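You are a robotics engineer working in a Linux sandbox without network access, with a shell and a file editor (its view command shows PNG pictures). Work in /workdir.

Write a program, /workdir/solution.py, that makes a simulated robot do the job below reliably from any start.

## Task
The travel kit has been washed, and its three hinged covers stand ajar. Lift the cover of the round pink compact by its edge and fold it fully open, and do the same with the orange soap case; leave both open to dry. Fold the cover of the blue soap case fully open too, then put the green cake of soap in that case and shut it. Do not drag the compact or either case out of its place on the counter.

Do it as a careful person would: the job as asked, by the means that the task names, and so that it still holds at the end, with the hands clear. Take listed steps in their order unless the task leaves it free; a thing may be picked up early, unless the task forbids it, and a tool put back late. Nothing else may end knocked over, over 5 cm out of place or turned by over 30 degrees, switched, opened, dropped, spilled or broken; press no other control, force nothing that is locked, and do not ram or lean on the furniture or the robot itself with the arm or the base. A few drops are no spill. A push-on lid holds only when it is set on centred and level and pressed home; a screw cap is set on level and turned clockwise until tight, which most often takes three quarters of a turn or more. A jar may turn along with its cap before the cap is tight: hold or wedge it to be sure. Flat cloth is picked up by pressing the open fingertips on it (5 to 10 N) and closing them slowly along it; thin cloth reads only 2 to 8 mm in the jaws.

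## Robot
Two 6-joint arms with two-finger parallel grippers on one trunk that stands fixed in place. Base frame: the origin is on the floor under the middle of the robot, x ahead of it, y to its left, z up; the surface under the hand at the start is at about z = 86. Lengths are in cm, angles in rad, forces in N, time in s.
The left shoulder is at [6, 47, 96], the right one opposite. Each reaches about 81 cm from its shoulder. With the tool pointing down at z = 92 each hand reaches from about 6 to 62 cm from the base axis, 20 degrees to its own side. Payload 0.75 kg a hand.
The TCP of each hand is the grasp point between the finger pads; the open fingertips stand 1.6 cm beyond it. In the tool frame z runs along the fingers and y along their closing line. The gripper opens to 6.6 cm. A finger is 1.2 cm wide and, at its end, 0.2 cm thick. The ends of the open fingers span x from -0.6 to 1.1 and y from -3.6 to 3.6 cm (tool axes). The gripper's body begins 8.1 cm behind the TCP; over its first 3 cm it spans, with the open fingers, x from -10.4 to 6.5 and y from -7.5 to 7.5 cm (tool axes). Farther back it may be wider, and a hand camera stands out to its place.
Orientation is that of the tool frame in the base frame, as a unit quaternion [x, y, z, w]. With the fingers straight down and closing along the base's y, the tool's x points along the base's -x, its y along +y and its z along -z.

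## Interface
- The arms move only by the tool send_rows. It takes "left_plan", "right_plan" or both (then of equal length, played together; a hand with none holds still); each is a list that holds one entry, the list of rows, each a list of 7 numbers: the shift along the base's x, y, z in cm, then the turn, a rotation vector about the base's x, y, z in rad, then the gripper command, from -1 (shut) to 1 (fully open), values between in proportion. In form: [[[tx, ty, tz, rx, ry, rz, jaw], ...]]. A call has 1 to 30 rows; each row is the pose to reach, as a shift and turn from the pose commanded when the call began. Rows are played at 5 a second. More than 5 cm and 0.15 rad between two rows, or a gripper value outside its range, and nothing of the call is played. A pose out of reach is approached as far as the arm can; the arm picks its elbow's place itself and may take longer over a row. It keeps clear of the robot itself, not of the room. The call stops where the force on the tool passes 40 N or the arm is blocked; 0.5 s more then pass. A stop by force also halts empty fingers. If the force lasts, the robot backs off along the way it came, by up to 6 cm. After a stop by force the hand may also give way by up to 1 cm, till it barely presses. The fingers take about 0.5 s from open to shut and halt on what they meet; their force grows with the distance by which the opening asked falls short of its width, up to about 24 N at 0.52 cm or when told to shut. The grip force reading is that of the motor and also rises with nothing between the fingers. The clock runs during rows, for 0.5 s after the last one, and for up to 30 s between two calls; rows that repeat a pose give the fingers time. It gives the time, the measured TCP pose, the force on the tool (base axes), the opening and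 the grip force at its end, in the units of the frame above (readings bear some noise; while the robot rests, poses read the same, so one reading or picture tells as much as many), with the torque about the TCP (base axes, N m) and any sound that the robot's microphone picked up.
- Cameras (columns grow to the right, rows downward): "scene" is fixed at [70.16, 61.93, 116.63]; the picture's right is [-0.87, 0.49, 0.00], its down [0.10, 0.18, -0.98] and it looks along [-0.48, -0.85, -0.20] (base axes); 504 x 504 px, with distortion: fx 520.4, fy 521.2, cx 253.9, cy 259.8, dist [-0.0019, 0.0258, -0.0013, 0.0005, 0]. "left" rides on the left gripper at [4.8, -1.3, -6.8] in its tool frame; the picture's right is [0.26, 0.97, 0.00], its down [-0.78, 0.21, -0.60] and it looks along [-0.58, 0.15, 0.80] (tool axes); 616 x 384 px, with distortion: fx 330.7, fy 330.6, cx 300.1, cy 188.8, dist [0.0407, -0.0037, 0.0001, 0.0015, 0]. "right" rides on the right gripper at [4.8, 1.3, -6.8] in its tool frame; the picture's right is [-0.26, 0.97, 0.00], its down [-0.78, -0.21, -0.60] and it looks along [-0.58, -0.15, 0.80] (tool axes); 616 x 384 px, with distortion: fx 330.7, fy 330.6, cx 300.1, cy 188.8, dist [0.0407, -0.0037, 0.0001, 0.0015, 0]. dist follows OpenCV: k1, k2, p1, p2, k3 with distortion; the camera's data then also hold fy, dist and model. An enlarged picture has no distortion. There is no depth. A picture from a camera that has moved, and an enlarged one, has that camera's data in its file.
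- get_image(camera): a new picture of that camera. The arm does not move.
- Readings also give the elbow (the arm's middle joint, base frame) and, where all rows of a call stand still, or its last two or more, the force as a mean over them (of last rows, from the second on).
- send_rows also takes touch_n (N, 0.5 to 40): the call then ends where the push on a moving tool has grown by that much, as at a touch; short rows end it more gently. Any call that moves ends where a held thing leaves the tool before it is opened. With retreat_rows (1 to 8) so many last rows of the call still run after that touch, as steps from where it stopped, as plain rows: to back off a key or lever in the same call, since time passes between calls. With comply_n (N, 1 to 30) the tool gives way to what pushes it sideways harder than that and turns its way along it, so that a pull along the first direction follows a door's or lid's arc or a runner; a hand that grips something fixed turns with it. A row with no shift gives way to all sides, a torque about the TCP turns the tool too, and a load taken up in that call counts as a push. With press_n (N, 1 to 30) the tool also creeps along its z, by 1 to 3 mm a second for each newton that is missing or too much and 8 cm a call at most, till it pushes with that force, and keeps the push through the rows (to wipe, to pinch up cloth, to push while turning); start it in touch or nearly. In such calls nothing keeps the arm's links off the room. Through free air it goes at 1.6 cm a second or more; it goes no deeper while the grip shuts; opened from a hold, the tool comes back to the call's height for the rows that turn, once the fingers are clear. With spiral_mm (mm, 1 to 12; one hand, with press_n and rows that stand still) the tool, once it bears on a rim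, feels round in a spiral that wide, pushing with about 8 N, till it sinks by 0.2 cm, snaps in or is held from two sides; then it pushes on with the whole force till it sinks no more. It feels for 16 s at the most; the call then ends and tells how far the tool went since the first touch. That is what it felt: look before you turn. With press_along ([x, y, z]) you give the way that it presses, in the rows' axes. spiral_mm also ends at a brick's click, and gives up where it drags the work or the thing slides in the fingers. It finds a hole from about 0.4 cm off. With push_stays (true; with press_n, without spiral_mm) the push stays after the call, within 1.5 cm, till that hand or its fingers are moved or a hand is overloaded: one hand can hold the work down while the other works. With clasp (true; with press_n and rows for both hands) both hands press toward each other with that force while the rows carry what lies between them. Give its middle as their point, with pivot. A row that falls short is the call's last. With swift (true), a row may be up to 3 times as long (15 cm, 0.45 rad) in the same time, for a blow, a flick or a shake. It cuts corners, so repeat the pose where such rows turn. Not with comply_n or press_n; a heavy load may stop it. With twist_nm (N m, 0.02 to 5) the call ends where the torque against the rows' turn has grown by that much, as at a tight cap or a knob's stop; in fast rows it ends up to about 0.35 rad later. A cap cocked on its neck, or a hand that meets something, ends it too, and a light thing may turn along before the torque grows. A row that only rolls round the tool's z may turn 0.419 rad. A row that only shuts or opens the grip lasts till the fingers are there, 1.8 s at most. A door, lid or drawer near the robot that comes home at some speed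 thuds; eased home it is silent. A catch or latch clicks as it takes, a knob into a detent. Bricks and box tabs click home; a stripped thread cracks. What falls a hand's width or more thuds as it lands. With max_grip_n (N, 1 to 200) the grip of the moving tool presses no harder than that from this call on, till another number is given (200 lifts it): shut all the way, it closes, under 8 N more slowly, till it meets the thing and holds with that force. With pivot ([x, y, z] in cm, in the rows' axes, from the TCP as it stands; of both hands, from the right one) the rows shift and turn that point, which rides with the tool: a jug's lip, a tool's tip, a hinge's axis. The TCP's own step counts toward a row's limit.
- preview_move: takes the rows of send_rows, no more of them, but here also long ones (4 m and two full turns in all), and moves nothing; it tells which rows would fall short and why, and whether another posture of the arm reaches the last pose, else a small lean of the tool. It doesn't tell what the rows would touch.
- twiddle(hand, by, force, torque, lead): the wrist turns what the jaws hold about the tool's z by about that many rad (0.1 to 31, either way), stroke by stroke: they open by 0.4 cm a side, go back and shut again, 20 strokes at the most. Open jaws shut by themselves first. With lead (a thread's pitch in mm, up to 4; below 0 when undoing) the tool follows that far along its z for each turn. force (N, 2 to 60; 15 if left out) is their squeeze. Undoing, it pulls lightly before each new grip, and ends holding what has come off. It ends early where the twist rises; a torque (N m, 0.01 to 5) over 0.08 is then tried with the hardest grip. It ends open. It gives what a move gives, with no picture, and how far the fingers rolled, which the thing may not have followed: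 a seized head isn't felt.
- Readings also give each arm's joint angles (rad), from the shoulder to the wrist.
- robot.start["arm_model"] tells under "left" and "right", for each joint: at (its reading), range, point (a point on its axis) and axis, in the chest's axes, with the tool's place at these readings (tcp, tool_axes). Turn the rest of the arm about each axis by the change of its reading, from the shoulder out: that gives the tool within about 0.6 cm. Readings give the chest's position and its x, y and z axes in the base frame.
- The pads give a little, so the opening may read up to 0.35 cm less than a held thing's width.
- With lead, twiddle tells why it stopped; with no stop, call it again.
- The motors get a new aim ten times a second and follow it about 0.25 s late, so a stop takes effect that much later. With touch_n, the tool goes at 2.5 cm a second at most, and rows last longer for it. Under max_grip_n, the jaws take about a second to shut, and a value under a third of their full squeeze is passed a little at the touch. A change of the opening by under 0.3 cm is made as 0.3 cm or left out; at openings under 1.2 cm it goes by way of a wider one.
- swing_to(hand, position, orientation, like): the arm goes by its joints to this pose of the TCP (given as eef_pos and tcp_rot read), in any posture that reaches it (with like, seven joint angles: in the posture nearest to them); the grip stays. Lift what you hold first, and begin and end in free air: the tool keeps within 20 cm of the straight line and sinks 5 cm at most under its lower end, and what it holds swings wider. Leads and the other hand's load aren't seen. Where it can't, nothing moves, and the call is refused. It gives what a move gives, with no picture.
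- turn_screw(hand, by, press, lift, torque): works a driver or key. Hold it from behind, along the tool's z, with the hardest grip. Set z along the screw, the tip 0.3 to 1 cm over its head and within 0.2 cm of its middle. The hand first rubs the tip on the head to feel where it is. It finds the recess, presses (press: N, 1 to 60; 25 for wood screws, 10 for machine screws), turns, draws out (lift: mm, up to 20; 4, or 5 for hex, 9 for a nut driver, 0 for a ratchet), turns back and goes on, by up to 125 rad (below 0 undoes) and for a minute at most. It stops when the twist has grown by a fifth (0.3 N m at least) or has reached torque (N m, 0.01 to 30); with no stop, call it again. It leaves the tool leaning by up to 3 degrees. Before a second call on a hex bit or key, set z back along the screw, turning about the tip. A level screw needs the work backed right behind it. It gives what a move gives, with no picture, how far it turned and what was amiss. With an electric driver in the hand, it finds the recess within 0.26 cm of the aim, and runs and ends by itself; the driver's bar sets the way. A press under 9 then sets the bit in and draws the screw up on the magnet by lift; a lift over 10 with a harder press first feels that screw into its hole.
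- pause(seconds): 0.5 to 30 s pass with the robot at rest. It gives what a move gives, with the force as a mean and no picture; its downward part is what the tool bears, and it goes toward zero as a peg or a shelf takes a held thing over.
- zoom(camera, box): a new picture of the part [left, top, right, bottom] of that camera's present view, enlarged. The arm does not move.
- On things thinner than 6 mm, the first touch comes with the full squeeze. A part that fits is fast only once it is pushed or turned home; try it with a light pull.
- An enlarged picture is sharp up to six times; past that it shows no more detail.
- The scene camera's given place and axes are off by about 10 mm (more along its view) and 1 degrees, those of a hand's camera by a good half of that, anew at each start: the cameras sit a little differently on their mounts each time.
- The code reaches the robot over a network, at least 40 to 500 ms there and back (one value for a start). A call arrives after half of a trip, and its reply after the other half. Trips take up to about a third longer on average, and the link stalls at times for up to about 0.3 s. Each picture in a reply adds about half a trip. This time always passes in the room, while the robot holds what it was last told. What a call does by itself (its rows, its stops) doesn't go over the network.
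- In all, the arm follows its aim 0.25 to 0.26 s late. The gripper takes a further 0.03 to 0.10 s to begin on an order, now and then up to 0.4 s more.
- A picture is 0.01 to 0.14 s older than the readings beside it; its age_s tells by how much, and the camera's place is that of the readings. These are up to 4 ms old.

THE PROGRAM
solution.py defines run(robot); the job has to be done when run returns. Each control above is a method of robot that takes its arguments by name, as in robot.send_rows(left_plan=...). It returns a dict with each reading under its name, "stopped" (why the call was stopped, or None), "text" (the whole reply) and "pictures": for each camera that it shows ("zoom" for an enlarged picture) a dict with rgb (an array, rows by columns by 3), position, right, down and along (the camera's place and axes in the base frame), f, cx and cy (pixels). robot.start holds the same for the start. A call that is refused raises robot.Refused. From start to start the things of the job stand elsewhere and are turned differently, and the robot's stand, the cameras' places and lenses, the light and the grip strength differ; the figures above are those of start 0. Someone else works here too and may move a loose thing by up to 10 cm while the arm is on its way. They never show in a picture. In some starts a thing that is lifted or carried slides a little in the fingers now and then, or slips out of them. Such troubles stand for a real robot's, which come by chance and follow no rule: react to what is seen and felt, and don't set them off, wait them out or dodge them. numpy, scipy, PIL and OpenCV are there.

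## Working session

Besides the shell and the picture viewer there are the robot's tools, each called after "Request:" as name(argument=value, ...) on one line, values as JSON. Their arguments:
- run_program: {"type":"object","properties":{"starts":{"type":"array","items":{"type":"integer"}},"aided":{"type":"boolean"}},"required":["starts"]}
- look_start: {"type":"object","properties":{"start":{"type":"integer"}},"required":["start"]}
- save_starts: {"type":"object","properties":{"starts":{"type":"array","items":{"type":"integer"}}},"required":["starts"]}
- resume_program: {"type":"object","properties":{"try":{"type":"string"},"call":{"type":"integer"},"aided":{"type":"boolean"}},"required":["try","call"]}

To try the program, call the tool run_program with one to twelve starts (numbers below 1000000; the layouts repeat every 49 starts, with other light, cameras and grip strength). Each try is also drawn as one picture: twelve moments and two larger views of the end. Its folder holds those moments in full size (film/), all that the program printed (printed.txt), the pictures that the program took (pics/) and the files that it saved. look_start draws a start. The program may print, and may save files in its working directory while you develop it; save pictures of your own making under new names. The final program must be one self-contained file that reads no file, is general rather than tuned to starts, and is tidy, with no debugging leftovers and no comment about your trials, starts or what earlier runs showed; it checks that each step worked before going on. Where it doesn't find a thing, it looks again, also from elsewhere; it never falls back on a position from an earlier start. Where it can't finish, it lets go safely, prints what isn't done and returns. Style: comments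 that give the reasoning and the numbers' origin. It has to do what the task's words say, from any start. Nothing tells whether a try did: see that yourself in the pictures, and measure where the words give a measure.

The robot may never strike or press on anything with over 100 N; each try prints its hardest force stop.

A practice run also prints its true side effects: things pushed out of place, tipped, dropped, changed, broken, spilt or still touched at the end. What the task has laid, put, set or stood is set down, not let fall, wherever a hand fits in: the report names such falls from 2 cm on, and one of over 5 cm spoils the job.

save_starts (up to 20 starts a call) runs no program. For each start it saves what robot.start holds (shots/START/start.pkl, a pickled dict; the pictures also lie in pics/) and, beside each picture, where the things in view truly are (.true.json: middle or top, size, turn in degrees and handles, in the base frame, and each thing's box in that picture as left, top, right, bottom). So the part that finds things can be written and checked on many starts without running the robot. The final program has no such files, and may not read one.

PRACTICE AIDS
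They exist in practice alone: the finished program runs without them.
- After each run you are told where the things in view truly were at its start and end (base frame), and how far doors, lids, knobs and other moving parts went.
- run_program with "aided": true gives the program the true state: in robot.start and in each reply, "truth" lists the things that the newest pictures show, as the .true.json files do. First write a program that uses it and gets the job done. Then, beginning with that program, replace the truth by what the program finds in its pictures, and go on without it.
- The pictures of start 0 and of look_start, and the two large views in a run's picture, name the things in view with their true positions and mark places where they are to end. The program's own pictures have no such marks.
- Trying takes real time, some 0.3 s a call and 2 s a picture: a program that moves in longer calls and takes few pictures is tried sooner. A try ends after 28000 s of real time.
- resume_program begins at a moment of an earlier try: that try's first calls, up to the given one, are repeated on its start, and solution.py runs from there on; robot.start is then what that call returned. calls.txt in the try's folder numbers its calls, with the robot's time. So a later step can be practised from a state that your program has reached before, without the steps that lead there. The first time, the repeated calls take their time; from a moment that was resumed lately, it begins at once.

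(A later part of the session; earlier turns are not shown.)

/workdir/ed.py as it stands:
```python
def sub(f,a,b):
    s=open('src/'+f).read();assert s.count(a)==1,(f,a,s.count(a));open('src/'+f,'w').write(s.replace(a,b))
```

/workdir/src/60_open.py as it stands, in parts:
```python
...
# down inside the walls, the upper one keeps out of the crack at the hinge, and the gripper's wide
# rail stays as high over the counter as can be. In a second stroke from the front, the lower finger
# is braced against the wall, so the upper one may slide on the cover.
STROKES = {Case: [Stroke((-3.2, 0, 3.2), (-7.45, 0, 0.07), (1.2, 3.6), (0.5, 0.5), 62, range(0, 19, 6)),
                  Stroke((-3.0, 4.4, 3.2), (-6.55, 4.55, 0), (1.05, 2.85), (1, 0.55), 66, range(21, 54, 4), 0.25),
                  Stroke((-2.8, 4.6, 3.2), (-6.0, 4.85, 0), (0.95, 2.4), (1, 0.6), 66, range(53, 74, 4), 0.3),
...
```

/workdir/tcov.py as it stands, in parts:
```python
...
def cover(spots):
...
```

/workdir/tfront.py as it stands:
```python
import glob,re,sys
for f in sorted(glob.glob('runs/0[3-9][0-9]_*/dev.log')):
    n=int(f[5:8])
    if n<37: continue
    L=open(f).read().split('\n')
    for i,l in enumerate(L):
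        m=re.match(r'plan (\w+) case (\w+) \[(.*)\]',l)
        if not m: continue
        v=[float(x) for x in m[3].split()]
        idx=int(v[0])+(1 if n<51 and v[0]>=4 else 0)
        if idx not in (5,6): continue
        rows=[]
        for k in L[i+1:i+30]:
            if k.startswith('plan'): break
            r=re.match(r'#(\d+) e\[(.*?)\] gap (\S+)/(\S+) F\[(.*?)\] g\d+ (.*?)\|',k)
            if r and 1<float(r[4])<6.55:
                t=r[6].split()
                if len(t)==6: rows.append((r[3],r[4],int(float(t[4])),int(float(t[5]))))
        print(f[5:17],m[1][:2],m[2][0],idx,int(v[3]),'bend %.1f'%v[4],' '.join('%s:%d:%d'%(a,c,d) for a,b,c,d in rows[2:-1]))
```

Request:
run_program(starts=[427,417,182,184,189,226], aided=true)

```text
start 427: the program ran to its end; ended at 488 s after 196 calls; force stops 0; side effects: none; picture: runs/073_start427/film.png
truly, at the start (base frame, cm): compact lid middle [34.3, -25.0, 90.0], turned to 50.0 degrees (shut 0.0, open 125.0); soap case lid middle [41.3, -3.8, 91.5], turned to 29.8 degrees (shut 0.0, open 130.0); soap case lid middle [23.5, 8.0, 91.5], turned to 29.9 degrees (shut 0.0, open 130.0); cake of soap middle [31.3, -15.2, 87.3], turned -82.0 degrees; soap case middle [40.8, -3.3, 87.6], turned -136.0 degrees; soap case middle [22.8, 8.0, 87.6], turned -90.0 degrees; powder compact middle [32.8, -25.0, 86.5], turned -90.0 degrees; press stud middle [51.6, 16.5, 86.7], turned -96.0 degrees; press stud middle [51.5, 19.2, 86.7], turned -100.0 degrees; press stud middle [51.8, 21.8, 86.7], turned -88.0 degrees; press stud middle [54.1, 16.6, 86.7], turned -91.0 degrees; stud tray middle [53.9, 18.0, 86.7], turned -90.0 degrees; press stud middle [54.1, 19.4, 86.7], turned -100.0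 degrees; press stud middle [54.2, 21.9, 86.7], turned -99.0 degrees; tailor chalk middle [49.9, 30.9, 86.3], turned 20.0 degrees; dosing cup middle [52.7, -34.0, 89.0], turned 0.0 degrees
truly, at the end (base frame, cm): compact lid middle [38.6, -25.1, 89.8], turned to 125.0 degrees (shut 0.0, open 125.0); soap case lid middle [40.9, -3.6, 89.8], turned to -0.0 degrees (shut 0.0, open 130.0); soap case lid middle [28.9, 7.5, 91.6], turned to 130.0 degrees (shut 0.0, open 130.0); cake of soap middle [40.8, -3.7, 87.7], turned -138.0 degrees; soap case middle [41.0, -3.6, 87.6], turned -137.0 degrees; measuring jug middle [42.7, -50.0, 93.2], turned -60.0 degrees; thimble middle [48.9, 45.0, 87.1], turned 0.0 degrees; thread spool middle [50.9, 39.0, 88.6], turned 0.0 degrees; powder compact middle [32.9, -25.0, 86.5], turned -91.0 degrees; leather tab middle [51.9, 55.0, 86.2], turned -86.0 degrees; folded glasses middle [39.7, -72.0, 88.1], turned -85.0 degrees; dosing cup middle [52.7, -34.0, 89.0], turned 0.0 degrees; tailor chalk middle [49.9, 30.9, 86.3], turned 20.0 degrees; thread spool middle [58.9, 40.0, 88.6], turned 0.0 degrees; leather tab middle [58.9, 56.0, 86.2], turned -86.0 degrees; bobbin middle [58.9, 33.0, 86.6], turned 0.0 degrees
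truly, parts that move: compact lid turns from 0 (shut) to 125 (open) degrees: 50 at the start, 49.9 to 125 on the way, 125 at the end; soap case lid turns from 0 (shut) to 130 (open) degrees: 29.8 at the start, 29.8 to 29.8 on the way, 29.8 at the end; soap case lid turns from 0 (shut) to 130 (open) degrees: 29.9 at the start, 29.8 to 29.9 on the way, 29.8 at the end; platform top drawer slides from 0 (shut) to 346 (open) mm: 0 at the start, 0 to 0 on the way, 0 at the end; soap case lid turns from 0 (shut) to 130 (open) degrees: 51.9 at the start, 51.9 to 51.9 on the way, 51.9 at the end; soap case lid turns from 0 (shut) to 130 (open) degrees: 61.8 at the start, 61.8 to 61.8 on the way, 61.8 at the end; soap case lid turns from 0 (shut) to 130 (open) degrees: 63.9 at the start, 63.9 to 63.9 on the way, 63.9 at the end; soap case lid turns from 0 (shut) to 130 (open) degrees: 69.1 at the start, 69.1 to 69.1 on the way, 69.1 at the end

start 417: the program ran to its end; ended at 386 s after 201 calls; force stops 0; side effects: none; picture: runs/073_start417/film.png
truly, at the start (base frame, cm): compact lid middle [46.5, -14.0, 90.0], turned to 50.0 degrees (shut 0.0, open 125.0); soap case lid middle [56.1, 0.8, 91.5], turned to 29.8 degrees (shut 0.0, open 130.0); soap case lid middle [35.7, 19.0, 91.5], turned to 29.8 degrees (shut 0.0, open 130.0); cake of soap middle [38.4, -1.1, 87.3], turned 120.0 degrees; soap case middle [56.4, 1.4, 87.6], turned 153.0 degrees; soap case middle [35.0, 19.0, 87.6], turned -90.0 degrees; folded glasses middle [51.9, -61.0, 88.1], turned -85.0 degrees; silver bangle middle [52.9, -77.0, 86.6], turned 0.0 degrees; press stud middle [51.6, 31.5, 86.7], turned -96.0 degrees; press stud middle [51.5, 34.2, 86.7], turned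 -100.0 degrees; press stud middle [54.1, 31.6, 86.7], turned -91.0 degrees; stud tray middle [53.9, 33.0, 86.7], turned -90.0 degrees; press stud middle [54.1, 34.4, 86.7], turned -100.0 degrees; soaking bowl middle [56.9, -95.0, 90.0], turned -90.0 degrees; cleaner start button middle [67.3, -80.0, 88.6], slid to -0.0 (shut 0.0, open 0.3); powder compact middle [45.0, -14.0, 86.5], turned -90.0 degrees
truly, at the end (base frame, cm): compact lid middle [50.8, -13.3, 89.8], turned to 125.0 degrees (shut 0.0, open 125.0); soap case lid middle [55.6, 1.1, 89.8], turned to -0.0 degrees (shut 0.0, open 130.0); soap case lid middle [40.8, 18.8, 91.6], turned to 130.0 degrees (shut 0.0, open 130.0); cake of soap middle [55.6, 1.1, 87.7], turned 159.0 degrees; soap case middle [55.6, 1.1, 87.6], turned 157.0 degrees; measuring jug middle [54.9, -39.1, 93.2], turned -60.0 degrees; folded glasses middle [51.9, -61.0, 88.1], turned -85.0 degrees; press stud middle [51.6, 31.5, 86.7], turned -96.0 degrees; soap case middle [34.8, 18.8, 87.6], turned -90.0 degrees; stud tray middle [53.9, 33.0, 86.7], turned -90.0 degrees
truly, parts that move: compact lid turns from 0 (shut) to 125 (open) degrees: 50 at the start, 49.9 to 125 on the way, 125 at the end; soap case lid turns from 0 (shut) to 130 (open) degrees: 29.8 at the start, 29.8 to 29.8 on the way, 29.8 at the end; soap case lid turns from 0 (shut) to 130 (open) degrees: 29.8 at the start, 29.8 to 29.8 on the way, 29.8 at the end; cleaner start button slides from 0 (shut) to 3 (open) mm: -0 at the start, -0 to -0 on the way, -0 at the end; platform top drawer slides from 0 (shut) to 346 (open) mm: 0 at the start, 0 to 0 on the way, 0 at the end; platform third drawer slides from 0 (shut) to 346 (open) mm: 0 at the start,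 0 to 0 on the way, 0 at the end; peg jaw turns from 0 (shut) to 22 (open) degrees: -0 at the start, -0 to -0 on the way, -0 at the end; press ram slides from 0 (shut) to 38 (open) mm: 0 at the start, 0 to 0 on the way, 0 at the end

start 182: the program ran to its end; ended at 391 s after 189 calls; force stops 0; side effects: none; picture: runs/073_start182/film.png
truly, at the start (base frame, cm): compact lid middle [34.3, -25.0, 90.0], turned to 50.0 degrees (shut 0.0, open 125.0); soap case lid middle [41.3, -3.8, 91.5], turned to 29.8 degrees (shut 0.0, open 130.0); soap case lid middle [23.5, 8.0, 91.5], turned to 29.9 degrees (shut 0.0, open 130.0); cake of soap middle [31.3, -15.2, 87.3], turned -82.0 degrees; soap case middle [40.8, -3.3, 87.6], turned -136.0 degrees; powder compact middle [32.8, -25.0, 86.5], turned -90.0 degrees; soap case middle [22.8, 8.0, 87.6], turned -90.0 degrees; dosing cup middle [52.7, -34.0, 89.0], turned 0.0 degrees; measuring jug middle [42.7, -50.0, 93.2], turned -60.0 degrees; press stud middle [51.6, 16.5, 86.7], turned -96.0 degrees; press stud middle [51.5, 19.2, 86.7], turned -100.0 degrees; press stud middle [54.1, 16.6, 86.7], turned -91.0 degrees; press stud middle [51.8, 21.8, 86.7], turned -88.0 degrees; stud tray middle [53.9, 18.0, 86.7], turned -90.0 degrees; press stud middle [54.1, 19.4, 86.7], turned -100.0 degrees; press stud middle [54.2, 21.9, 86.7], turned -99.0 degrees
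truly, at the end (base frame, cm): compact lid middle [38.7, -25.1, 89.8], turned to 125.0 degrees (shut 0.0, open 125.0); soap case lid middle [40.3, -3.9, 89.8], turned to -0.0 degrees (shut 0.0, open 130.0); soap case lid middle [29.0, 8.0, 91.6], turned to 130.0 degrees (shut 0.0, open 130.0); cake of soap middle [40.3, -3.8, 87.7], turned -130.0 degrees; soap case middle [40.3, -3.9, 87.6], turned -129.0 degrees; measuring jug middle [42.7, -50.0, 93.2], turned -60.0 degrees; thread spool middle [50.9, 39.0, 88.6], turned 0.0 degrees; powder compact middle [32.9, -25.0, 86.5], turned -91.0 degrees; folded glasses middle [39.7, -72.0, 88.1], turned -85.0 degrees; dosing cup middle [52.7, -34.0, 89.0], turned 0.0 degrees; tailor chalk middle [49.9, 30.9, 86.3], turned 20.0 degrees
truly, parts that move: compact lid turns from 0 (shut) to 125 (open) degrees: 50 at the start, 49.9 to 125 on the way, 125 at the end; soap case lid turns from 0 (shut) to 130 (open) degrees: 29.8 at the start, 29.8 to 66.3 on the way, 66.3 at the end; soap case lid turns from 0 (shut) to 130 (open) degrees: 29.9 at the start, 29.8 to 29.9 on the way, 29.8 at the end; platform top drawer slides from 0 (shut) to 346 (open) mm: 0 at the start, 0 to 0 on the way, 0 at the end; soap case lid turns from 0 (shut) to 130 (open) degrees: 51.2 at the start, 51.2 to 64.5 on the way, 64.5 at the end; soap case lid turns from 0 (shut) to 130 (open) degrees: 59.1 at the start, 59.1 to 59.1 on the way, 59.1 at the end; soap case lid turns from 0 (shut) to 130 (open) degrees: 68.7 at the start, 68.7 to 68.7 on the way, 68.7 at the end; soap case lid turns from 0 (shut) to 130 (open) degrees: 68.9 at the start, 68.9 to 68.9 on the way, 68.9 at the end

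start 184: the program ran to its end; ended at 437 s after 194 calls; force stops 0; side effects: none; picture: runs/073_start184/film.png
truly, at the start (base frame, cm): compact lid middle [34.4, -20.0, 90.0], turned to 50.0 degrees (shut 0.0, open 125.0); soap case lid middle [36.6, 0.4, 91.5], turned to 29.8 degrees (shut 0.0, open 130.0); soap case lid middle [23.6, 13.0, 91.5], turned to 29.8 degrees (shut 0.0, open 130.0); cake of soap middle [24.2, -10.8, 87.3], turned -6.0 degrees; soap case middle [37.2, 0.1, 87.6], turned 62.0 degrees; powder compact middle [32.9, -20.0, 86.5], turned -90.0 degrees; soap case middle [22.9, 13.0, 87.6], turned -90.0 degrees; dosing cup middle [52.8, -29.0, 89.0], turned 0.0 degrees; measuring jug middle [42.7, -45.0, 93.2], turned -60.0 degrees; press stud middle [51.6, 21.5, 86.7], turned -96.0 degrees; press stud middle [51.5, 24.2, 86.7], turned -100.0 degrees; press stud middle [54.1, 21.6, 86.7], turned -91.0 degrees; press stud middle [51.8, 26.8, 86.7], turned -88.0 degrees; stud tray middle [53.9, 23.0, 86.7], turned -90.0 degrees; press stud middle [54.1, 24.4, 86.7], turned -100.0 degrees; press stud middle [54.2, 26.9, 86.7], turned -99.0 degrees
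truly, at the end (base frame, cm): compact lid middle [38.5, -19.9, 89.8], turned to 125.0 degrees (shut 0.0, open 125.0); soap case lid middle [36.9, 0.0, 89.8], turned to -0.0 degrees (shut 0.0, open 130.0); soap case lid middle [28.8, 12.9, 91.6], turned to 130.0 degrees (shut 0.0, open 130.0); cake of soap middle [36.8, 0.1, 87.7], turned 60.0 degrees; soap case middle [36.9, 0.0, 87.6], turned 60.0 degrees; measuring jug middle [42.7, -45.0, 93.2], turned -60.0 degrees; folded glasses middle [39.8, -67.0, 88.1], turned -85.0 degrees; powder compact middle [32.7, -20.0, 86.5], turned -89.0 degrees; dosing cup middle [52.8, -29.0, 89.0], turned 0.0 degrees; press stud middle [51.5, 24.2, 86.7], turned -100.0 degrees; soap case middle [22.8, 13.0, 87.6], turned -91.0 degrees; press stud middle [54.1, 24.4, 86.7], turned -100.0 degrees; press stud middle [51.6, 21.5, 86.7], turned -96.0 degrees
truly, parts that move: compact lid turns from 0 (shut) to 125 (open) degrees: 50 at the start, 49.9 to 125 on the way, 125 at the end; soap case lid turns from 0 (shut) to 130 (open) degrees: 29.8 at the start, 29.8 to 29.8 on the way, 29.8 at the end; soap case lid turns from 0 (shut) to 130 (open) degrees: 29.8 at the start, 29.8 to 29.8 on the way, 29.8 at the end; soap case lid turns from 0 (shut) to 130 (open) degrees: 29.8 at the start, 29.8 to 29.8 on the way, 29.8 at the end; soap case lid turns from 0 (shut) to 130 (open) degrees: 54.4 at the start, 54.4 to 54.4 on the way, 54.4 at the end; soap case lid turns from 0 (shut) to 130 (open) degrees: 60.7 at the start, 60.7 to 60.7 on the way, 60.7 at the end; soap case lid turns from 0 (shut) to 130 (open) degrees: 64.4 at the start, 64.4 to 64.4 on the way, 64.4 at the end; soap case lid turns from 0 (shut) to 130 (open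) degrees: 68.2 at the start, 68.2 to 68.2 on the way, 68.2 at the end

start 189: the program ran to its end; ended at 366 s after 185 calls; force stops 0; side effects: none; picture: runs/073_start189/film.png
truly, at the start (base frame, cm): compact lid middle [46.5, -23.4, 90.0], turned to 50.0 degrees (shut 0.0, open 125.0); soap case lid middle [53.0, -3.7, 91.5], turned to 29.8 degrees (shut 0.0, open 130.0); soap case lid middle [35.7, 9.6, 91.5], turned to 29.8 degrees (shut 0.0, open 130.0); cake of soap middle [37.2, -4.8, 87.3], turned -139.0 degrees; soap case middle [53.1, -3.0, 87.6], turned 175.0 degrees; powder compact middle [45.0, -23.4, 86.5], turned -90.0 degrees; soap case middle [35.0, 9.6, 87.6], turned -90.0 degrees; press stud middle [51.6, 11.5, 86.7], turned -96.0 degrees; press stud middle [51.5, 14.2, 86.7], turned -100.0 degrees; press stud middle [51.8, 16.8, 86.7], turned -88.0 degrees; measuring jug middle [54.9, -48.5, 93.2], turned -60.0 degrees; press stud middle [54.1, 11.6, 86.7], turned -91.0 degrees; stud tray middle [53.9, 13.0, 86.7], turned -90.0 degrees; press stud middle [54.1, 14.4, 86.7], turned -100.0 degrees; press stud middle [54.2, 16.9, 86.7], turned -99.0 degrees; dosing cup middle [64.9, -32.4, 89.0], turned 0.0 degrees
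truly, at the end (base frame, cm): compact lid middle [50.6, -23.1, 89.8], turned to 124.9 degrees (shut 0.0, open 125.0); soap case lid middle [52.8, -3.4, 89.8], turned to -0.0 degrees (shut 0.0, open 130.0); soap case lid middle [41.0, 9.7, 91.6], turned to 130.0 degrees (shut 0.0, open 130.0); cake of soap middle [52.9, -2.9, 87.7], turned 179.0 degrees; soap case middle [52.8, -3.4, 87.6], turned 178.0 degrees; measuring jug middle [54.9, -48.5, 93.2], turned -60.0 degrees; thread spool middle [50.9, 34.0, 88.6], turned 0.0 degrees; powder compact middle [44.9, -23.3, 86.5], turned -88.0 degrees; tailor chalk middle [49.9, 25.9, 86.3], turned 20.0 degrees; folded glasses middle [51.9, -70.4, 88.1], turned -85.0 degrees
truly, parts that move: compact lid turns from 0 (shut) to 125 (open) degrees: 50 at the start, 49.9 to 125 on the way, 124.9 at the end; soap case lid turns from 0 (shut) to 130 (open) degrees: 29.8 at the start, 29.8 to 130 on the way, 130 at the end; soap case lid turns from 0 (shut) to 130 (open) degrees: 29.8 at the start, 29.8 to 50.9 on the way, 50.9 at the end; platform top drawer slides from 0 (shut) to 346 (open) mm: 0 at the start, 0 to 0 on the way, 0 at the end; peg jaw turns from 0 (shut) to 22 (open) degrees: -0 at the start, -0 to -0 on the way, -0 at the end; peg jaw turns from 0 (shut) to 22 (open) degrees: -0 at the start, -0 to -0 on the way, -0 at the end; soap case lid turns from 0 (shut) to 130 (open) degrees: 54.3 at the start, 54.3 to 57.7 on the way, 57.7 at the end; soap case lid turns from 0 (shut) to 130 (open) degrees: 61.6 at the start, 61.6 to 61.7 on the way, 61.6 at the end

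start 226: the program ran to its end; ended at 439 s after 211 calls; force stops 0; side effects: none; picture: runs/073_start226/film.png
truly, at the start (base frame, cm): compact lid middle [35.3, -25.0, 90.0], turned to 50.0 degrees (shut 0.0, open 125.0); soap case lid middle [37.8, -1.3, 91.5], turned to 29.8 degrees (shut 0.0, open 130.0); soap case lid middle [24.5, 8.0, 91.5], turned to 29.8 degrees (shut 0.0, open 130.0); cake of soap middle [25.1, -8.1, 87.3], turned -103.0 degrees; soap case middle [37.4, -0.7, 87.6], turned -149.0 degrees; soap case middle [23.8, 8.0, 87.6], turned -90.0 degrees; powder compact middle [33.8, -25.0, 86.5], turned -90.0 degrees; press stud middle [51.6, 16.5, 86.7], turned -96.0 degrees; press stud middle [51.5, 19.2, 86.7], turned -100.0 degrees; press stud middle [51.8, 21.8, 86.7], turned -88.0 degrees; press stud middle [54.1, 16.6, 86.7], turned -91.0 degrees; stud tray middle [53.9, 18.0, 86.7], turned -90.0 degrees; press stud middle [54.1, 19.4, 86.7], turned -100.0 degrees; dosing cup middle [53.7, -34.0, 89.0], turned 0.0 degrees; press stud middle [54.2, 21.9, 86.7], turned -99.0 degrees; measuring jug middle [43.7, -50.0, 93.2], turned -60.0 degrees
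truly, at the end (base frame, cm): compact lid middle [39.4, -25.5, 89.8], turned to 125.0 degrees (shut 0.0, open 125.0); soap case lid middle [36.9, -1.0, 89.8], turned to -0.0 degrees (shut 0.0, open 130.0); soap case lid middle [29.6, 7.8, 91.6], turned to 130.0 degrees (shut 0.0, open 130.0); cake of soap middle [36.5, -0.7, 87.7], turned -152.0 degrees; soap case middle [36.9, -1.1, 87.6], turned -149.0 degrees; measuring jug middle [43.7, -50.0, 93.2], turned -60.0 degrees; thimble middle [48.9, 45.0, 87.1], turned 0.0 degrees; thread spool middle [50.9, 39.0, 88.6], turned 0.0 degrees; powder compact middle [33.7, -24.9, 86.5], turned -95.0 degrees; leather tab middle [51.9, 55.0, 86.2], turned -86.0 degrees; folded glasses middle [40.7, -72.0, 88.1], turned -85.0 degrees; dosing cup middle [53.7, -34.0, 89.0], turned 0.0 degrees; thread spool middle [58.9, 40.0, 88.6], turned 0.0 degrees; leather tab middle [58.9, 56.0, 86.2], turned -86.0 degrees
truly, parts that move: compact lid turns from 0 (shut) to 125 (open) degrees: 50 at the start, 49.9 to 125 on the way, 125 at the end; soap case lid turns from 0 (shut) to 130 (open) degrees: 29.8 at the start, 29.8 to 58 on the way, 58 at the end; soap case lid turns from 0 (shut) to 130 (open) degrees: 29.8 at the start, 29.8 to 29.8 on the way, 29.8 at the end; platform top drawer slides from 0 (shut) to 346 (open) mm: 0 at the start, 0 to 0 on the way, 0 at the end; soap case lid turns from 0 (shut) to 130 (open) degrees: 29.8 at the start, 29.8 to 29.8 on the way, 29.8 at the end; soap case lid turns from 0 (shut) to 130 (open) degrees: 50.2 at the start, 50.2 to 130 on the way, 130 at the end; soap case lid turns from 0 (shut) to 130 (open) degrees: 66.1 at the start, 66.1 to 66.1 on the way, 66.1 at the end; soap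 case lid turns from 0 (shut) to 130 (open) degrees: 66.1 at the start, 66.1 to 130 on the way, 130 at the end
```

```bash
cd /workdir; sed -i "s/idx not in (5,6)/idx not in (5,6,12)/; s/1<float(r\[4\])<6.55/1<float(r[4])<6.7/" tfront.py; python3 tfront.py | grep ^073 | cut -c1-200
```

```text
073_start182 or l 6 28 bend 1.9 3.2:0:68 3.2:0:68 3.1:0:68 3.2:4:68 5.7:2:130 6.0:1:130 6.3:3:130
073_start184 or l 6 21 bend 2.0 2.8:0:68 2.8:0:68 2.6:0:68 2.8:2:68 5.7:1:130 6.1:2:130 6.3:4:130
073_start184 bl r 6 35 bend 1.2 2.8:0:67 2.8:0:67 2.7:0:67 2.8:0:67 5.7:0:126 6.1:2:130 6.4:3:130
073_start189 or l 5 6 bend 1.4 2.5:0:61 2.5:0:61 2.3:0:61 2.4:0:61 5.7:0:118 6.1:0:130 6.2:3:130
073_start189 bl l 6 28 bend 0.5 2.0:0:61 2.0:0:61 1.9:0:61 1.8:0:61 5.6:0:123 6.1:1:130 6.2:4:130
073_start226 or l 6 21 bend 1.8 2.8:0:66 2.8:0:66 2.7:0:66 2.7:0:66 5.8:0:123 6.2:1:130 6.3:4:130
073_start417 or l 5 6 bend 1.8 2.1:0:61 2.1:0:61 2.0:0:61 2.0:0:61 5.7:0:114 6.1:0:125 6.4:2:130
073_start427 or l 6 21 bend 1.9 3.2:0:69 3.2:0:69 3.0:0:69 3.1:1:69 5.7:1:130 6.0:1:130 6.3:3:130 5.9:2:130 6.6:0:130 6.6:0:130 6.6:0:130
073_start427 bl l 6 56 bend 0.9 2.4:0:66 2.4:0:66 2.4:0:66 2.3:0:66 2.4:5:66 5.6:0:129 5.8:1:130 6.2:2:130
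```

```bash
cd /workdir; cat lg.py | head -20; grep -n "plan\|LOST\|blocked\|STOP" runs/073_start427/dev.log | cut -c1-170; python3 lg.py 073_start427 70 100 | cut -c1-190
```

```text
"""lg.py RUN [from to] [-a]: dev.log with only those moves in which the truth changed"""
import sys,re
a=[x for x in sys.argv[1:] if x!='-a']; lo,hi=(int(a[1]),int(a[2])) if len(a)>1 else (0,9999)
last=None;n=0
for l in open('runs/%s/dev.log'%a[0]):
    l=l.rstrip(); m=re.match(r'\s*#(\d+)',l)
    if m: n=int(m[1])
    if not lo<=n<=hi: continue
    if l.startswith('#'):
        t=re.sub(r'.* g\d+ ?','',l)
        if t==last and '-a' not in sys.argv: continue
        last=t
        if '-a' not in sys.argv: l=re.sub(r' F\[.*\] g\d+','',l)
    print(re.sub(r'\s+',' ',l).replace('[ ','[').replace('.0,',',').replace(', ',' ')[:170])
1:plan pink compact right [ 0.   -1.   -1.   44.    2.16  0.25  6.87  4.08]
17:plan orange case left [ 1.    1.   -1.   33.    2.17  0.2  18.65  8.38]
34:plan orange case left [ 6.    1.    1.   21.    1.85  0.14 13.32  2.24]
56:plan blue case left [ 1.    1.   -1.   41.    1.29  0.27  3.12  8.21]
72:plan blue case left [ 6.    1.    1.   56.    0.89  0.1   2.76  9.21]
89:plan soap right cost 0.10 direct
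110:plan blue case right [-1.    0.    6.6  51.    1.33  0.03  5.65  6.88]
121:plan blue case right [-1.    0.    0.   51.    1.55  0.06  2.54 14.26]
#71 e[-1 1 -2] gap 3.2/3.2 22.7 7.8 87.6 -91 0 69.1 |
 #72 entry 15 orange case q 0.77 seen 0.50 est [23.23 8.17 -90.35 69.15] chg [0.13 0.03 -0.13] true [22.7 7.8 87.6 -91 0 69.1]
#76 e[1 -2 8] gap 3.1/3.2 22.6 7.8 87.7 -91 1 69.1 |
#78 e[1 -2 7] gap 5.7/5.8 22.6 7.8 87.7 -91 1 130 |
#80 e[1 -4 13] gap 6.3/6.5 22.9 7.7 87.8 -91 3 130 |
#81 e[1 -2 7] gap 5.9/5.9 22.9 7.7 87.7 -92 2 130 |
#83 e[0 -1 0] gap 0.0/0.0 22.9 7.7 87.6 -92 0 130 |
 #88 view 17 orange case q 0.90 seen 1.00 est [23.23 7.97 -91.49 130.53] chg [-0.04 0.04 0.12] true [22.9 7.7 87.6 -92 0 130.0]
 #90 view 18 orange case q 0.90 seen 1.00 est [23.27 7.95 -91.56 130.17] chg [0.03 0.04 0.09] true [22.9 7.7 87.6 -92 0 130.0]
 #92 view 19 orange case q 0.85 seen 0.84 est [23.26 8. -91.5 130.11] chg [0.04 0.09 0.11] true [22.9 7.7 87.6 -92 0 130.0]
plan blue case left [1. 1. -1. 41. 1.29 0.27 3.12 8.21]
#95 e[1 1 -1] gap 6.6/6.6 40.8 -3.3 87.6 -136 0 29.8 |
 #96 view 20 blue case q 0.96 seen 1.00 est [41.36 -2.94 224.62 29.81] chg [0.1 0.03 0.06] true [40.8 -3.3 87.6 -136 0 29.8]
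 #99 entry 21 blue case q 0.97 seen 0.32 est [41.35 -2.92 224.68 29.73] chg [-0.02 0.02 -0.03] true [40.8 -3.3 87.6 -136 0 29.8]
```

```bash
cd /workdir; python3 - <<'EOF'
from ed import sub
sub('60_open.py','''# rail stays as high over the counter as can be. In a second stroke from the front, the lower finger
# is braced against the wall, so the upper one may slide on the cover.
''','''# rail stays as high over the counter as can be. In a second stroke from the front, the lower finger
# is braced against the wall, so the upper one may slide on the cover. The base can then tip forward
# and raise the hinge by up to 1 cm, so the upper tip works 2.5 cm from it unless room is short.
''')
EOF
cat src/30_vision.py src/40_world.py
```

```text
# ---------------------------------------------------------------- pictures
# Things are measured by fitting their outline to the edge of their colour.

def inside(polygon, pixels, margin):
    """Which pixels lie in a convex polygon (in cv2.convexHull's order) or within a margin of it."""
    edge = np.roll(polygon, -1, 0) - polygon
    normal = np.c_[edge[:, 1], -edge[:, 0]] / (np.linalg.norm(edge, axis=1)[:, None] + 1e-9)
    return (pixels @ normal.T - (polygon * normal).sum(1)).max(1) < margin


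def along_normals(image, pixels, normals, steps):
    where = pixels[:, None] + steps[None, :, None] * normals[:, None]
    return map_coordinates(image, [where[..., 1], where[..., 0]], order=1, mode="nearest")


def box_sums(profiles, width):
    """Means of the `width` samples up to, and of those after, each sample of the profiles' middle."""
    total = np.cumsum(profiles, 1)
    return ((total[:, width:-width] - total[:, :-2 * width]) / width,
            (total[:, 2 * width:] - total[:, width:-width]) / width)


def peak(values, index):
    """Offset of the peaks at `index` in each row, from a parabola through their neighbours."""
    rows, index = np.arange(len(values)), np.clip(index, 1, values.shape[1] - 2)
    before, top, after = values[rows, index - 1], values[rows, index], values[rows, index + 1]
    return np.clip(0.5 * (before - after) / np.minimum(before - 2 * top + after, -1e-6), -1, 1)


def robust_step(slopes, offsets, scale, information, start):
    """The change of the parameters that best moves an outline by `offsets` pixels, under a prior
    centred on zero. Offsets far over `scale` count little. Also gives the outline's information."""
    step = np.zeros(len(start))
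    for _ in range(6):
        # Neighbouring samples err alike, so each counts as if it were four times as uncertain.
        weights = 1 / (1 + ((offsets - slopes @ step) / scale) ** 2) / (2 * scale) ** 2
        gained = slopes.T @ (slopes * weights[:, None])
        step = np.linalg.solve(gained + information, slopes.T @ (weights * offsets) - information @ start)
    return step, gained


class View:
    """A picture of a hand camera. `place` and `axes` are set to the best known camera pose."""

    def __init__(self, picture, side, gap):
        self.side, self.gap = side, gap
        self.focal = np.array([picture["f"], picture.get("fy", picture["f"])])
        self.centre = np.array([picture["cx"], picture["cy"]])
        self.distortion = picture.get("dist", np.zeros(5))
        place, mount = camera_mount(side)
        tool = axes(np.array(picture["right"]), np.array(picture["down"])) @ mount.T
        self.joints = inverse(side, np.array(picture["position"]) - tool @ place, tool)
        self.place, self.axes = place, mount

        # The counter is grey, so the nearly grey pixels give the colour cast.
        image = cv2.GaussianBlur(picture["rgb"].astype(np.float32), (0, 0), 0.7)
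        some = image[::4, ::4].reshape(-1, 3)
        top = some.max(1)
        grey = some[(top > 50) & (top < 235) & (top - some.min(1) < 0.3 * top)]
        if len(grey) > 100:
            image /= np.median(grey / grey.mean(1, keepdims=True), axis=0).astype(np.float32)
        self.channels = red, green, blue = cv2.split(image)
        a, b = red - (green + blue) / 2, 0.866 * (green - blue)
        self.value = image.max(2)
        self.hue = np.degrees(np.arctan2(b, a))
        self.saturation = np.hypot(a, b) / (self.value + 12)  # the 12 keeps dark noise colourless
        self.clipped = picture["rgb"].max(2) > 245
        self.glare = (self.clipped & (self.saturation < 0.1)).astype(np.float32)
        self.free = np.ones(self.value.shape, np.uint8)
        self.strengths = {}

    def strength(self, colour):
        """How strongly each pixel has this colour."""
        if colour not in self.strengths:
            drift = self.clipped * np.float32(colour.drift / 2)
            off = np.abs((self.hue - colour.hue - drift + 180) % 360 - 180) - np.abs(drift)
            self.strengths[colour] = self.saturation * np.clip((colour.width + 12 - off) / 12, 0, 1)
        return self.strengths[colour]

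    def mask(self, colour):
        return ((self.strength(colour) > colour.saturation) & (self.free > 0)).astype(np.uint8)

    def pixels(self, points):
        local = (points - self.place) @ self.axes
        flat = local[:, :2] / np.maximum(local[:, 2:], 0.3)
        r2 = np.minimum((flat ** 2).sum(1, keepdims=True), 2.5)
        k1, k2, p1, p2, _ = self.distortion
        skew = 2 * flat[:, :1] * flat[:, 1:] * [p1, p2] + (r2 + 2 * flat ** 2) * [p2, p1]
        return (flat * (1 + k1 * r2 + k2 * r2 ** 2) + skew) * self.focal + self.centre

    def ground(self, pixel, height):
        """The point at this height that a pixel shows, or None above the horizon."""
        ray = self.axes @ np.r_[(pixel - self.centre) / self.focal, 1]
        return self.place + ray * (height - self.place[2]) / ray[2] if ray[2] < -0.15 else None

    def hull(self, solid):
        return cv2.convexHull(self.pixels(solid).astype(np.float32))[:, 0]

    def region(self, solid):
        """Which pixels a convex solid covers."""
        return cv2.fillConvexPoly(np.zeros_like(self.free), np.round(self.hull(solid)).astype(np.int32), 1) > 0

    def hide(self, solids):
        """Mark what lies behind these convex solids as unseen."""
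        for solid in solids:
            polygon = np.round(self.hull(solid)).astype(np.int32)
            cv2.fillConvexPoly(self.free, polygon, 0)
            cv2.polylines(self.free, [polygon], True, 0, 9)

    def sees(self, pixels):
        size = np.array(self.free.shape[::-1])
        column, row = np.clip(np.round(pixels), 0, size - 1).astype(int).T
        return ((pixels > 4) & (pixels < size - 5)).all(1) & (self.free[row, column] > 0)

    def outline(self, solids):
        """Points every 4 pixels on the joint outline of convex solids, with outward normals in
        the picture and the number of their solid."""
        corners = [self.pixels(solid) for solid in solids]
        hulls = [cv2.convexHull(c.astype(np.float32), returnPoints=False)[:, 0] for c in corners]
        found = []
        for k, (solid, corner, first) in enumerate(zip(solids, corners, hulls)):
            second = np.roll(first, -1)
            edge = corner[second] - corner[first]
            length = np.linalg.norm(edge, axis=1) + 1e-9
            run = np.r_[0, np.cumsum(length)]
            at = np.linspace(0, run[-1], int(np.clip(run[-1] / 4, 4, 500)), endpoint=False) + 1e-6
            i = np.searchsorted(run, at) - 1
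            share = ((at - run[i]) / length[i])[:, None]
            points = solid[first[i]] * (1 - share) + solid[second[i]] * share
            keep = np.ones(len(at), bool)
            for other in set(range(len(solids))) - {k}:
                keep &= ~inside(corners[other][hulls[other]], self.pixels(points), 2.5)
            found.append(np.c_[points, edge[i, 1] / length[i], -edge[i, 0] / length[i], np.full(len(at), k)][keep])
        found = np.vstack(found)
        return found[:, :3], found[:, 3:5], found[:, 5]

    def slopes(self, points, normals, motions):
        """Pixels that outline points move along their normals, for a unit of each motion."""
        now = self.pixels(points)
        return np.array([((self.pixels(points + 1e-4 * m) - now) * normals).sum(1) / 1e-4 for m in motions]).T

    def colour_edges(self, colour, pixels, normals, reach):
        """Where along the normals a colour ends, and whether it does so at all."""
        steps = np.arange(-reach - 3, reach + 3.1, 0.5)
        inner, outer = box_sums(along_normals(self.strength(colour), pixels, normals, steps), 5)
        drop = (inner - outer) / (inner + colour.saturation) * (inner > colour.saturation) * (outer < 0.7 * inner)
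        drop *= 1 - 0.3 * (steps[5:-5] / (reach + 1)) ** 2  # of two edges, rather the nearer
        # Hue is blurred more than brightness: the steepest change nearby is the exact edge.
        rgb = np.stack([along_normals(channel, pixels, normals, steps) for channel in self.channels], -1)
        steep = np.linalg.norm(np.gradient(rgb, axis=1), axis=2)
        best = (steep * (np.abs(np.arange(len(steps)) - drop.argmax(1)[:, None] - 5.5) <= 3)).argmax(1)
        return steps[best] + 0.5 * peak(steep, best), drop.max(1) > 0.2


def rigid_motions(points, origin):
    return [*np.eye(3), *[np.cross(axis, points - origin) for axis in np.eye(3)]]


class Fit:
    """A thing's outline fitted to a view. `change` is how the thing appears moved from the frame
    (origin, heading) and cover angle that were expected: shift, turn vector, cover angle."""

    def __init__(self, view, thing, origin, heading, angle, spread):
        self.change, self.gained = np.zeros(7), np.zeros((7, 7))
        self.quality = self.seen = self.length = 0.0
        prior, per_cm = np.linalg.inv(spread), view.focal[0] / np.linalg.norm(origin - view.place)
        for reach in (*np.geomspace(2 * per_cm, 3, 6).round(), 3):  # edges are sought up to 2 cm away
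            place, frame = origin + self.change[:3], turn(self.change[3:6]) @ heading
            self.solids = [solid @ frame.T + place for solid in thing.solids(angle + self.change[6])]
            outlines = [(thing.colour, *view.outline(self.solids))]
            if thing.shape is Compact:  # glare can turn its rim white, but not the powder
                powder = view.outline([Compact.powder @ frame.T + place, self.solids[1]])
                outlines.append((BEIGE, *[column[powder[2] == 0] for column in powder]))
            edges = [(points, normals, part, *view.colour_edges(colour, view.pixels(points), normals, reach))
                     for colour, points, normals, part in outlines]
            points, normals, part, offsets, found = map(np.concatenate, zip(*edges))
            visible = view.sees(view.pixels(points))
            if visible.sum() < 20:
                self.quality = 0.0
                return
            found &= visible
            swing = np.cross(frame[:, 1], points - place - frame @ thing.shape.hinge) * (part > 0)[:, None]
            slopes = view.slopes(points, normals, rigid_motions(points, place) + [swing])
            step, self.gained = robust_step(slopes[found], offsets[found], reach / 5, prior, self.change)
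            self.change += step
            # Quality: the share of the visible outline that lies on an edge, to a pixel or 0.6 mm.
            # Where glare turns the base white, no edge is expected, on half of the outline at most.
            misses = (offsets - slopes @ step)[found] / max(1, 0.06 * per_cm)
            white = along_normals(view.glare, view.pixels(points), normals, np.array([-3]))[:, 0] > 0.5
            expected = max(np.sum(visible & (found | ~white | (part > 0))), visible.sum() / 2)
            self.quality = np.exp(-0.5 * misses ** 2).sum() / expected
            self.seen, self.length = visible.mean(), 4 * expected / per_cm


def guess_poses(view, thing, angles):
    """Likely poses of a thing in a view: for each patch of its colour, those headings and cover
    angles whose outline has that colour just inside it and not just outside."""
    mask = view.mask(thing.colour)
    _, _, stats, _ = cv2.connectedComponentsWithStats(cv2.morphologyEx(mask, cv2.MORPH_CLOSE, np.ones((5, 5))))
    guesses = []
    for left, top, width, height, area in sorted(stats[1:].tolist(), key=lambda s: -s[4])[:5]:
        middle = np.array([left + width / 2, top + height / 2])
        spot = view.ground(middle, COUNTER + 2.5)
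        if spot is None:
            continue
        per_cm = view.focal[0] / max((spot - view.place) @ view.axes[:, 2], 5)
        if not 8 < area / per_cm ** 2 < 220:  # cm2: from the compact's rim to an open case
            continue
        # A window of 24 cm round the patch, at 4 pixels a cm.
        scale = 4 / per_cm
        warp = np.c_[np.eye(2) * scale, 48 - middle * scale]
        window = cv2.warpAffine(cv2.GaussianBlur(mask.astype(np.float32), (0, 0), 0.4 / scale), warp, (96, 96))
        ranked = []
        for heading in np.arange(0, 360 if thing.shape.cover else 180, 15) * DEG:
            for angle in angles:
                hulls = [view.hull(solid @ about_z(heading).T + [*spot[:2], COUNTER]) * scale
                         for solid in thing.solids(angle)[:2]]
                corner = (np.vstack(hulls).min(0) + np.vstack(hulls).max(0)) / 2 - 36
                shape = np.zeros((72, 72), np.float32)
                for hull in hulls:
                    cv2.fillConvexPoly(shape, np.round((hull - corner) * 8).astype(np.int32), 1, shift=3)
                band = shape - cv2.blur(shape, (7, 7))
                _, match, _, at = cv2.minMaxLoc(cv2.matchTemplate(window, band, cv2.TM_CCORR))
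                shift = (np.array(at) - warp[:, 2] - corner) / scale
                moved = view.ground(middle + shift, COUNTER + 2.5)
                if moved is not None:
                    ranked.append((match / np.linalg.norm(band), np.r_[moved[:2], heading, angle]))
        chosen = []
        for _, pose in sorted(ranked, key=lambda r: -r[0]):
            if len(chosen) < 5 and all(np.abs(wrap(pose[2:] - other[2:])).max() > 25 * DEG for other in chosen):
                chosen.append(pose)
        guesses += chosen
    return guesses


# The last 4 cm of a finger as the hand camera sees it: tip and back corners in the tool frame.
FINGER_END = np.array([[x, y, z] for z, xs, ys in ((1.6, (0.69, -0.3), (0.02, 0.17)), (-2.4, (1.5, -1.72), (0.4, 1.9)))
                       for x in xs for y in ys])


def fit_fingers(view, spread):
    """The camera's error on its mount (shift, turn vector), from the dark fingers' outline.
    Also gives its information and the share of the outline that fits."""
    light = np.clip(view.value / np.median(view.value[:200, 230:390]), 0, 0.8)
    place, mount = camera_mount(view.side)
    error, prior = np.zeros(6), np.linalg.inv(spread)
    for reach in (50, 40, 25, 15, 8, 5, 3, 3):
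        view.place, view.axes = place + error[:3], turn(error[3:]) @ mount
        points, normals, _ = view.outline(both_fingers(FINGER_END, view.gap))
        keep = (points[:, 2] > -1.3) & view.sees(view.pixels(points))
        if keep.sum() < 20:
            return error, None, 0.0
        points, normals = points[keep], normals[keep]
        width = int(max(3, 0.6 * reach))
        steps = np.arange(-reach - width / 2, reach + width / 2 + 0.1, 0.5)
        inner, outer = box_sums(along_normals(light, view.pixels(points), normals, steps), width)
        best, found = (outer - inner).argmax(1), (outer - inner).max(1) > 0.06
        offsets = steps[best + width] + 0.25 + 0.5 * peak(outer - inner, best)
        slopes = -view.slopes(points, normals, rigid_motions(points, view.place))
        step, gained = robust_step(slopes[found], offsets[found], reach / 5, prior, error)
        error += step
    return error, gained, np.mean(found & (np.abs(offsets) < 1))


# ---------------------------------------------------------------- what is known
# The hands are not where their readings say. One Kalman filter therefore estimates, from all
# pictures, the things' poses together with each arm's errors: six joint offsets, the shift (3)
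# and tilt (2) of its foot, and the shift (3) and turn (3) of its camera on the mount.

ARM_SPREAD = np.r_[np.array([0.8, 1, 1, 2.5, 2.5, 2.5]) * DEG, [0.4] * 3, [0.5 * DEG] * 2, [0.6] * 3, [0.5 * DEG] * 3]
# What that model leaves unexplained in one picture: shift, turn, cover angle.
VIEW_NOISE = np.diag(np.r_[[0.08] * 3, [0.4 * DEG] * 3, 0.7 * DEG] ** 2)
NEW_SPREAD = np.array([2.0, 2.0, 15 * DEG, 15 * DEG])  # of a pose that was only guessed
POSE_PARTS = [0, 1, 5, 6]  # where a pose's four numbers stand among those of a Fit
FAIR_FIT, GOOD_FIT = 0.52, 0.66  # right fits mostly reach 0.7; a base that fits without its cover, up to 0.6

# The counter is bare round the kit and in front of it. Clutter begins this far behind and beside
# the kit's outer things, and is this tall: a jug and cups on the right, spools on the left.
TALL_CLUTTER = 14.5
CLUTTER = [("compact", (3.5, -18), TALL_CLUTTER), ("compact", (16, -5.5), 6), ("orange", (5, 18), 6)]
# A row of machines stands along the wall. Their low feet begin 6 cm before it, and a lever rises
# from HEADROOM to overhang the counter by 12.5 cm.
BACK_ROW, HEADROOM = 73.0, 24.0
TRUNK_RADIUS = 6.0


class World:
    def __init__(self):
        self.compact, self.soap = Thing("the pink compact", Compact, PINK), Thing("the soap", Soap, GREEN)
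        self.orange, self.blue = Thing("the orange case", Case, ORANGE), Thing("the blue case", Case, BLUE)
        self.things = [self.compact, self.orange, self.blue, self.soap]
        self.state = np.zeros(50)
        self.spread = np.diag(np.r_[ARM_SPREAD, ARM_SPREAD, np.tile(NEW_SPREAD, 4)] ** 2)
        self.slot = {"left": slice(0, 17), "right": slice(17, 34)}
        self.slot.update({thing: slice(34 + 4 * k, 38 + 4 * k) for k, thing in enumerate(self.things)})

    def tool_pose(self, side, q, errors=None):
        """The true pose of the TCP at these joint readings."""
        errors = self.state[self.slot[side]] if errors is None else errors
        place, tool = forward(side, q + errors[:6])
        tilt = turn([*errors[9:11], 0])
        return tilt @ (place - shoulder(side)) + shoulder(side) + errors[6:9], tilt @ tool

    def joints(self, side, place, tool):
        """The joint readings at which the TCP truly has this pose."""
        errors = self.state[self.slot[side]]
        tilt = turn([*errors[9:11], 0])
        place = (place - shoulder(side) - errors[6:9]) @ tilt + shoulder(side)
        return inverse(side, place, tilt.T @ tool) - errors[:6]

    def clearance(self, points, but=()):
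        """The least distance of these points from the things (but those named), and that from the
        parts of the counter that hold clutter. Glass and dark levers do not show well in pictures,
        so the hand stays out of those parts altogether."""
        x, height = points[:, 0], points[:, 2] - COUNTER
        if any(thing.pose is None for thing in self.things):
            return np.full(2, height.min() - TALL_CLUTTER)
        distances = []
        for neighbour, (back, aside), tall in CLUTTER:
            corner = getattr(self, neighbour).pose[:2] + [back, aside]
            middle = (corner[0] + 50, corner[1] + np.sign(aside) * 50, COUNTER)
            distances.append(slab_distance(points, middle, (50, 50, tall), 5))
        distances += [np.maximum(BACK_ROW - 6 - x, height - 4.5), BACK_ROW - x,
                      np.maximum(BACK_ROW - 12.5 - x, (HEADROOM - height - 0.55 * (x - BACK_ROW)) * 0.88),
                      np.hypot(x, points[:, 1]) - TRUNK_RADIUS]
        return np.array([min(thing.distance(points).min() for thing in self.things if thing not in but), np.min(distances)])

    def free_angle(self, thing):
        """How far a cover can open and still leave the blue case's cover room to swing."""
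        origin, heading = self.blue.frame()
        sweep = np.vstack([part for angle in np.linspace(0, Case.full_open, 27) for part in self.blue.solids(angle)[1:]])
        sweep = np.vstack([sweep, between(sweep, parts=4)]) @ heading.T + origin
        origin, heading = thing.frame()
        for angle in np.arange(thing.shape.full_open, 90 * DEG, -5 * DEG):
            # A stroke that ends short of the hinge's stop ends less exactly, and needs more room.
            if from_cover(thing.shape, (sweep - origin) @ heading, angle).min() > (0.4 if angle == thing.shape.full_open else 1.1):
                break
        return angle

    def camera_pose(self, side, q, errors=None):
        errors = self.state[self.slot[side]] if errors is None else errors
        place, tool = self.tool_pose(side, q, errors)
        offset, mount = camera_mount(side)
        return place + tool @ (offset + errors[11:14]), tool @ turn(errors[14:]) @ mount

    def set_camera(self, view):
        """Give a view its best known camera pose, and mask its fingers."""
        view.place, view.axes = self.camera_pose(view.side, view.joints)
        place, tool = self.tool_pose(view.side, view.joints)
        view.free[:] = 1
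        view.hide([finger @ tool.T + place for finger in both_fingers(finger_points(np.array([0, 6.0]), 2), view.gap)])

    def update(self, effect, noise, change, gained):
        """Take in a fit that had `effect @ spread @ effect.T + noise` as its prior."""
        prior = np.linalg.inv(effect @ self.spread @ effect.T + noise)
        gain = self.spread @ effect.T @ prior
        self.state += gain @ change
        self.spread -= gain @ (np.linalg.inv(prior) - np.linalg.inv(prior + gained)) @ gain.T
        for thing in self.things:
            if thing.pose is not None:
                thing.pose = self.state[self.slot[thing]].copy()

    def learn_mount(self, view):
        """Calibrate a camera on its fingers, before any thing was measured with it."""
        effect = np.eye(len(self.state))[self.slot[view.side]][11:]
        noise = np.diag(np.r_[[0.05] * 3, [0.2 * DEG] * 3] ** 2)
        error, gained, quality = fit_fingers(view, effect @ self.spread @ effect.T + noise)
        if quality > 0.7:
            self.update(effect, noise, error - effect @ self.state, gained)
        return quality > 0.7

    def reset(self, thing, pose, spread=NEW_SPREAD):
        """Forget all about a thing but this rough pose."""
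        slot = self.slot[thing]
        thing.pose = self.state[slot] = np.array(pose, float)
        self.spread[slot, :] = self.spread[:, slot] = 0
        self.spread[slot, slot] = np.diag(spread ** 2)

    def loosen(self, thing, spread):
        """Allow for a thing having moved by about this much."""
        self.spread[self.slot[thing], self.slot[thing]] += np.diag(spread ** 2)

    def arm_effect(self, view, origin):
        """How each of the arm's errors makes a thing at `origin` appear shifted and turned."""
        effect = np.zeros((7, len(self.state)))
        slot = self.slot[view.side]
        for k, nudge in enumerate(np.eye(17) * 1e-4):
            place, frame = self.camera_pose(view.side, view.joints, self.state[slot] + nudge)
            back = view.axes @ frame.T
            effect[:6, slot.start + k] = np.r_[back @ (origin - place) + view.place - origin, turn_vector(back)] / 1e-4
        return effect

    def track(self, view, thing, least_quality=FAIR_FIT, least_seen=0.5):
        """Refine a thing's pose if the view shows it where it was believed to be."""
        origin, heading = thing.frame()
        effect = self.arm_effect(view, origin)
        effect[POSE_PARTS, self.slot[thing]] = np.eye(4)
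        spread = effect @ self.spread @ effect.T + VIEW_NOISE
        fit = Fit(view, thing, origin, heading, thing.pose[3], spread)
        # 30 is far out for a chi-square of seven numbers: the thing has moved, or this is not it.
        if fit.quality < least_quality or fit.seen < least_seen or fit.change @ np.linalg.solve(spread, fit.change) > 30:
            return None
        self.update(effect, VIEW_NOISE, fit.change, fit.gained)
        self.set_camera(view)
        return fit

    def fit_free(self, view, thing, pose, spread):
        """Fit a thing near a supposed pose without learning from it. Gives the fit and the pose."""
        origin, heading = thing.frame(pose)
        effect = self.arm_effect(view, origin)
        own = np.zeros((7, 4))
        own[POSE_PARTS, range(4)] = spread
        whole = effect @ self.spread @ effect.T + VIEW_NOISE + own @ own.T
        fit = Fit(view, thing, origin, heading, pose[3], whole)
        scaled = np.linalg.solve(whole, fit.change)
        pose = pose + spread * (own.T @ scaled)
        if fit.change @ scaled > 30 or not thing.least_open - 8 * DEG < pose[3] < thing.shape.full_open + 8 * DEG:
            fit.quality = 0.0
        return fit, pose

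    def candidates(self, view, thing, anywhere):
        """Fits of a thing with their poses: near its last place, and anywhere in the view if asked."""
        angles = np.arange(thing.least_open, thing.shape.full_open + 0.1, 16 * DEG)
        guesses = [np.r_[thing.pose[:3], angle] for angle in angles] if thing.pose is not None else []
        guesses += guess_poses(view, thing, angles) if anywhere else []
        found = [self.fit_free(view, thing, pose, NEW_SPREAD) for pose in guesses]
        return [(fit, pose) for fit, pose in found if fit.seen > 0.5 and pose[0] < BACK_ROW - 7]

    def find(self, views, thing):
        """Search views for a thing. Each candidate is tried in all of them. One view alone can
        mistake which way a cover faces, or take clutter of a like colour for the thing, so it is
        only searched near the thing's last place, and has to fit well. So has the soap, for on its
        edge it has much the same outline."""
        for view in views:
            self.set_camera(view)
        found = sorted((c for view in views for c in self.candidates(view, thing, len(views) > 1)),
                       key=lambda c: -c[0].quality)
        tried = []
        for fit, pose in found:
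            if fit.quality < FAIR_FIT or len(tried) == 8:
                break
            if any(np.all(np.abs(np.r_[pose[:2] - other[:2], wrap(pose[2:] - other[2:])]) < NEW_SPREAD)
                   for *_, other in tried):
                continue
            fits = [self.fit_free(view, thing, pose, NEW_SPREAD / 2)[0] for view in views]
            tried.append((sum(f.length * f.seen * (f.quality - 0.45) for f in fits if f.seen > 0.5), fit.quality, pose))
        score, quality, pose = max(tried, key=lambda t: t[0], default=(0, 0, None))
        if score <= 0 or (quality < GOOD_FIT and (len(views) == 1 or thing is self.soap)):
            return False
        self.reset(thing, pose)
        tracked = False
        for view in views:
            self.set_camera(view)
            tracked |= self.track(view, thing) is not None
        return tracked

    def soap_in_case(self, view):
        """Whether the soap lies down in the blue case: seen from above, it then fills a third to a half
        of the case's mouth, and none of it shows over the rim."""
        origin, heading = self.blue.frame()
        green = view.mask(GREEN)
        mouth, wider = [view.region(solid @ heading.T + origin) for solid in (ring(3.6, 5.2, 1.4, 3.2), slab(4.4, 6, 2, 3.2, 5))]
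        return green[mouth].sum() > 0.15 * mouth.sum() > 3 * green[wider & ~mouth].sum()

    def green_patch(self, views):
        """For soap that does not lie flat: roughly where it is and the way across it, from the view
        that shows most green round its last place. Gives None if none shows a fair part of it."""
        near = disc(12, 3, 3) + self.soap.frame()[0]
        patches = [(np.argwhere(view.mask(GREEN) & view.region(near))[::9, ::-1], view) for view in views]
        patch, view = max(patches, key=lambda entry: len(entry[0]), default=([], None))
        if len(patch) < 60:  # the whole soap covers 2000 to 4000 pixels
            return None
        points = np.array([view.ground(pixel, COUNTER + 3) for pixel in patch])
        return points.mean(0), np.r_[np.linalg.eigh(np.cov(points[:, :2].T))[1][:, 0], 0]
```

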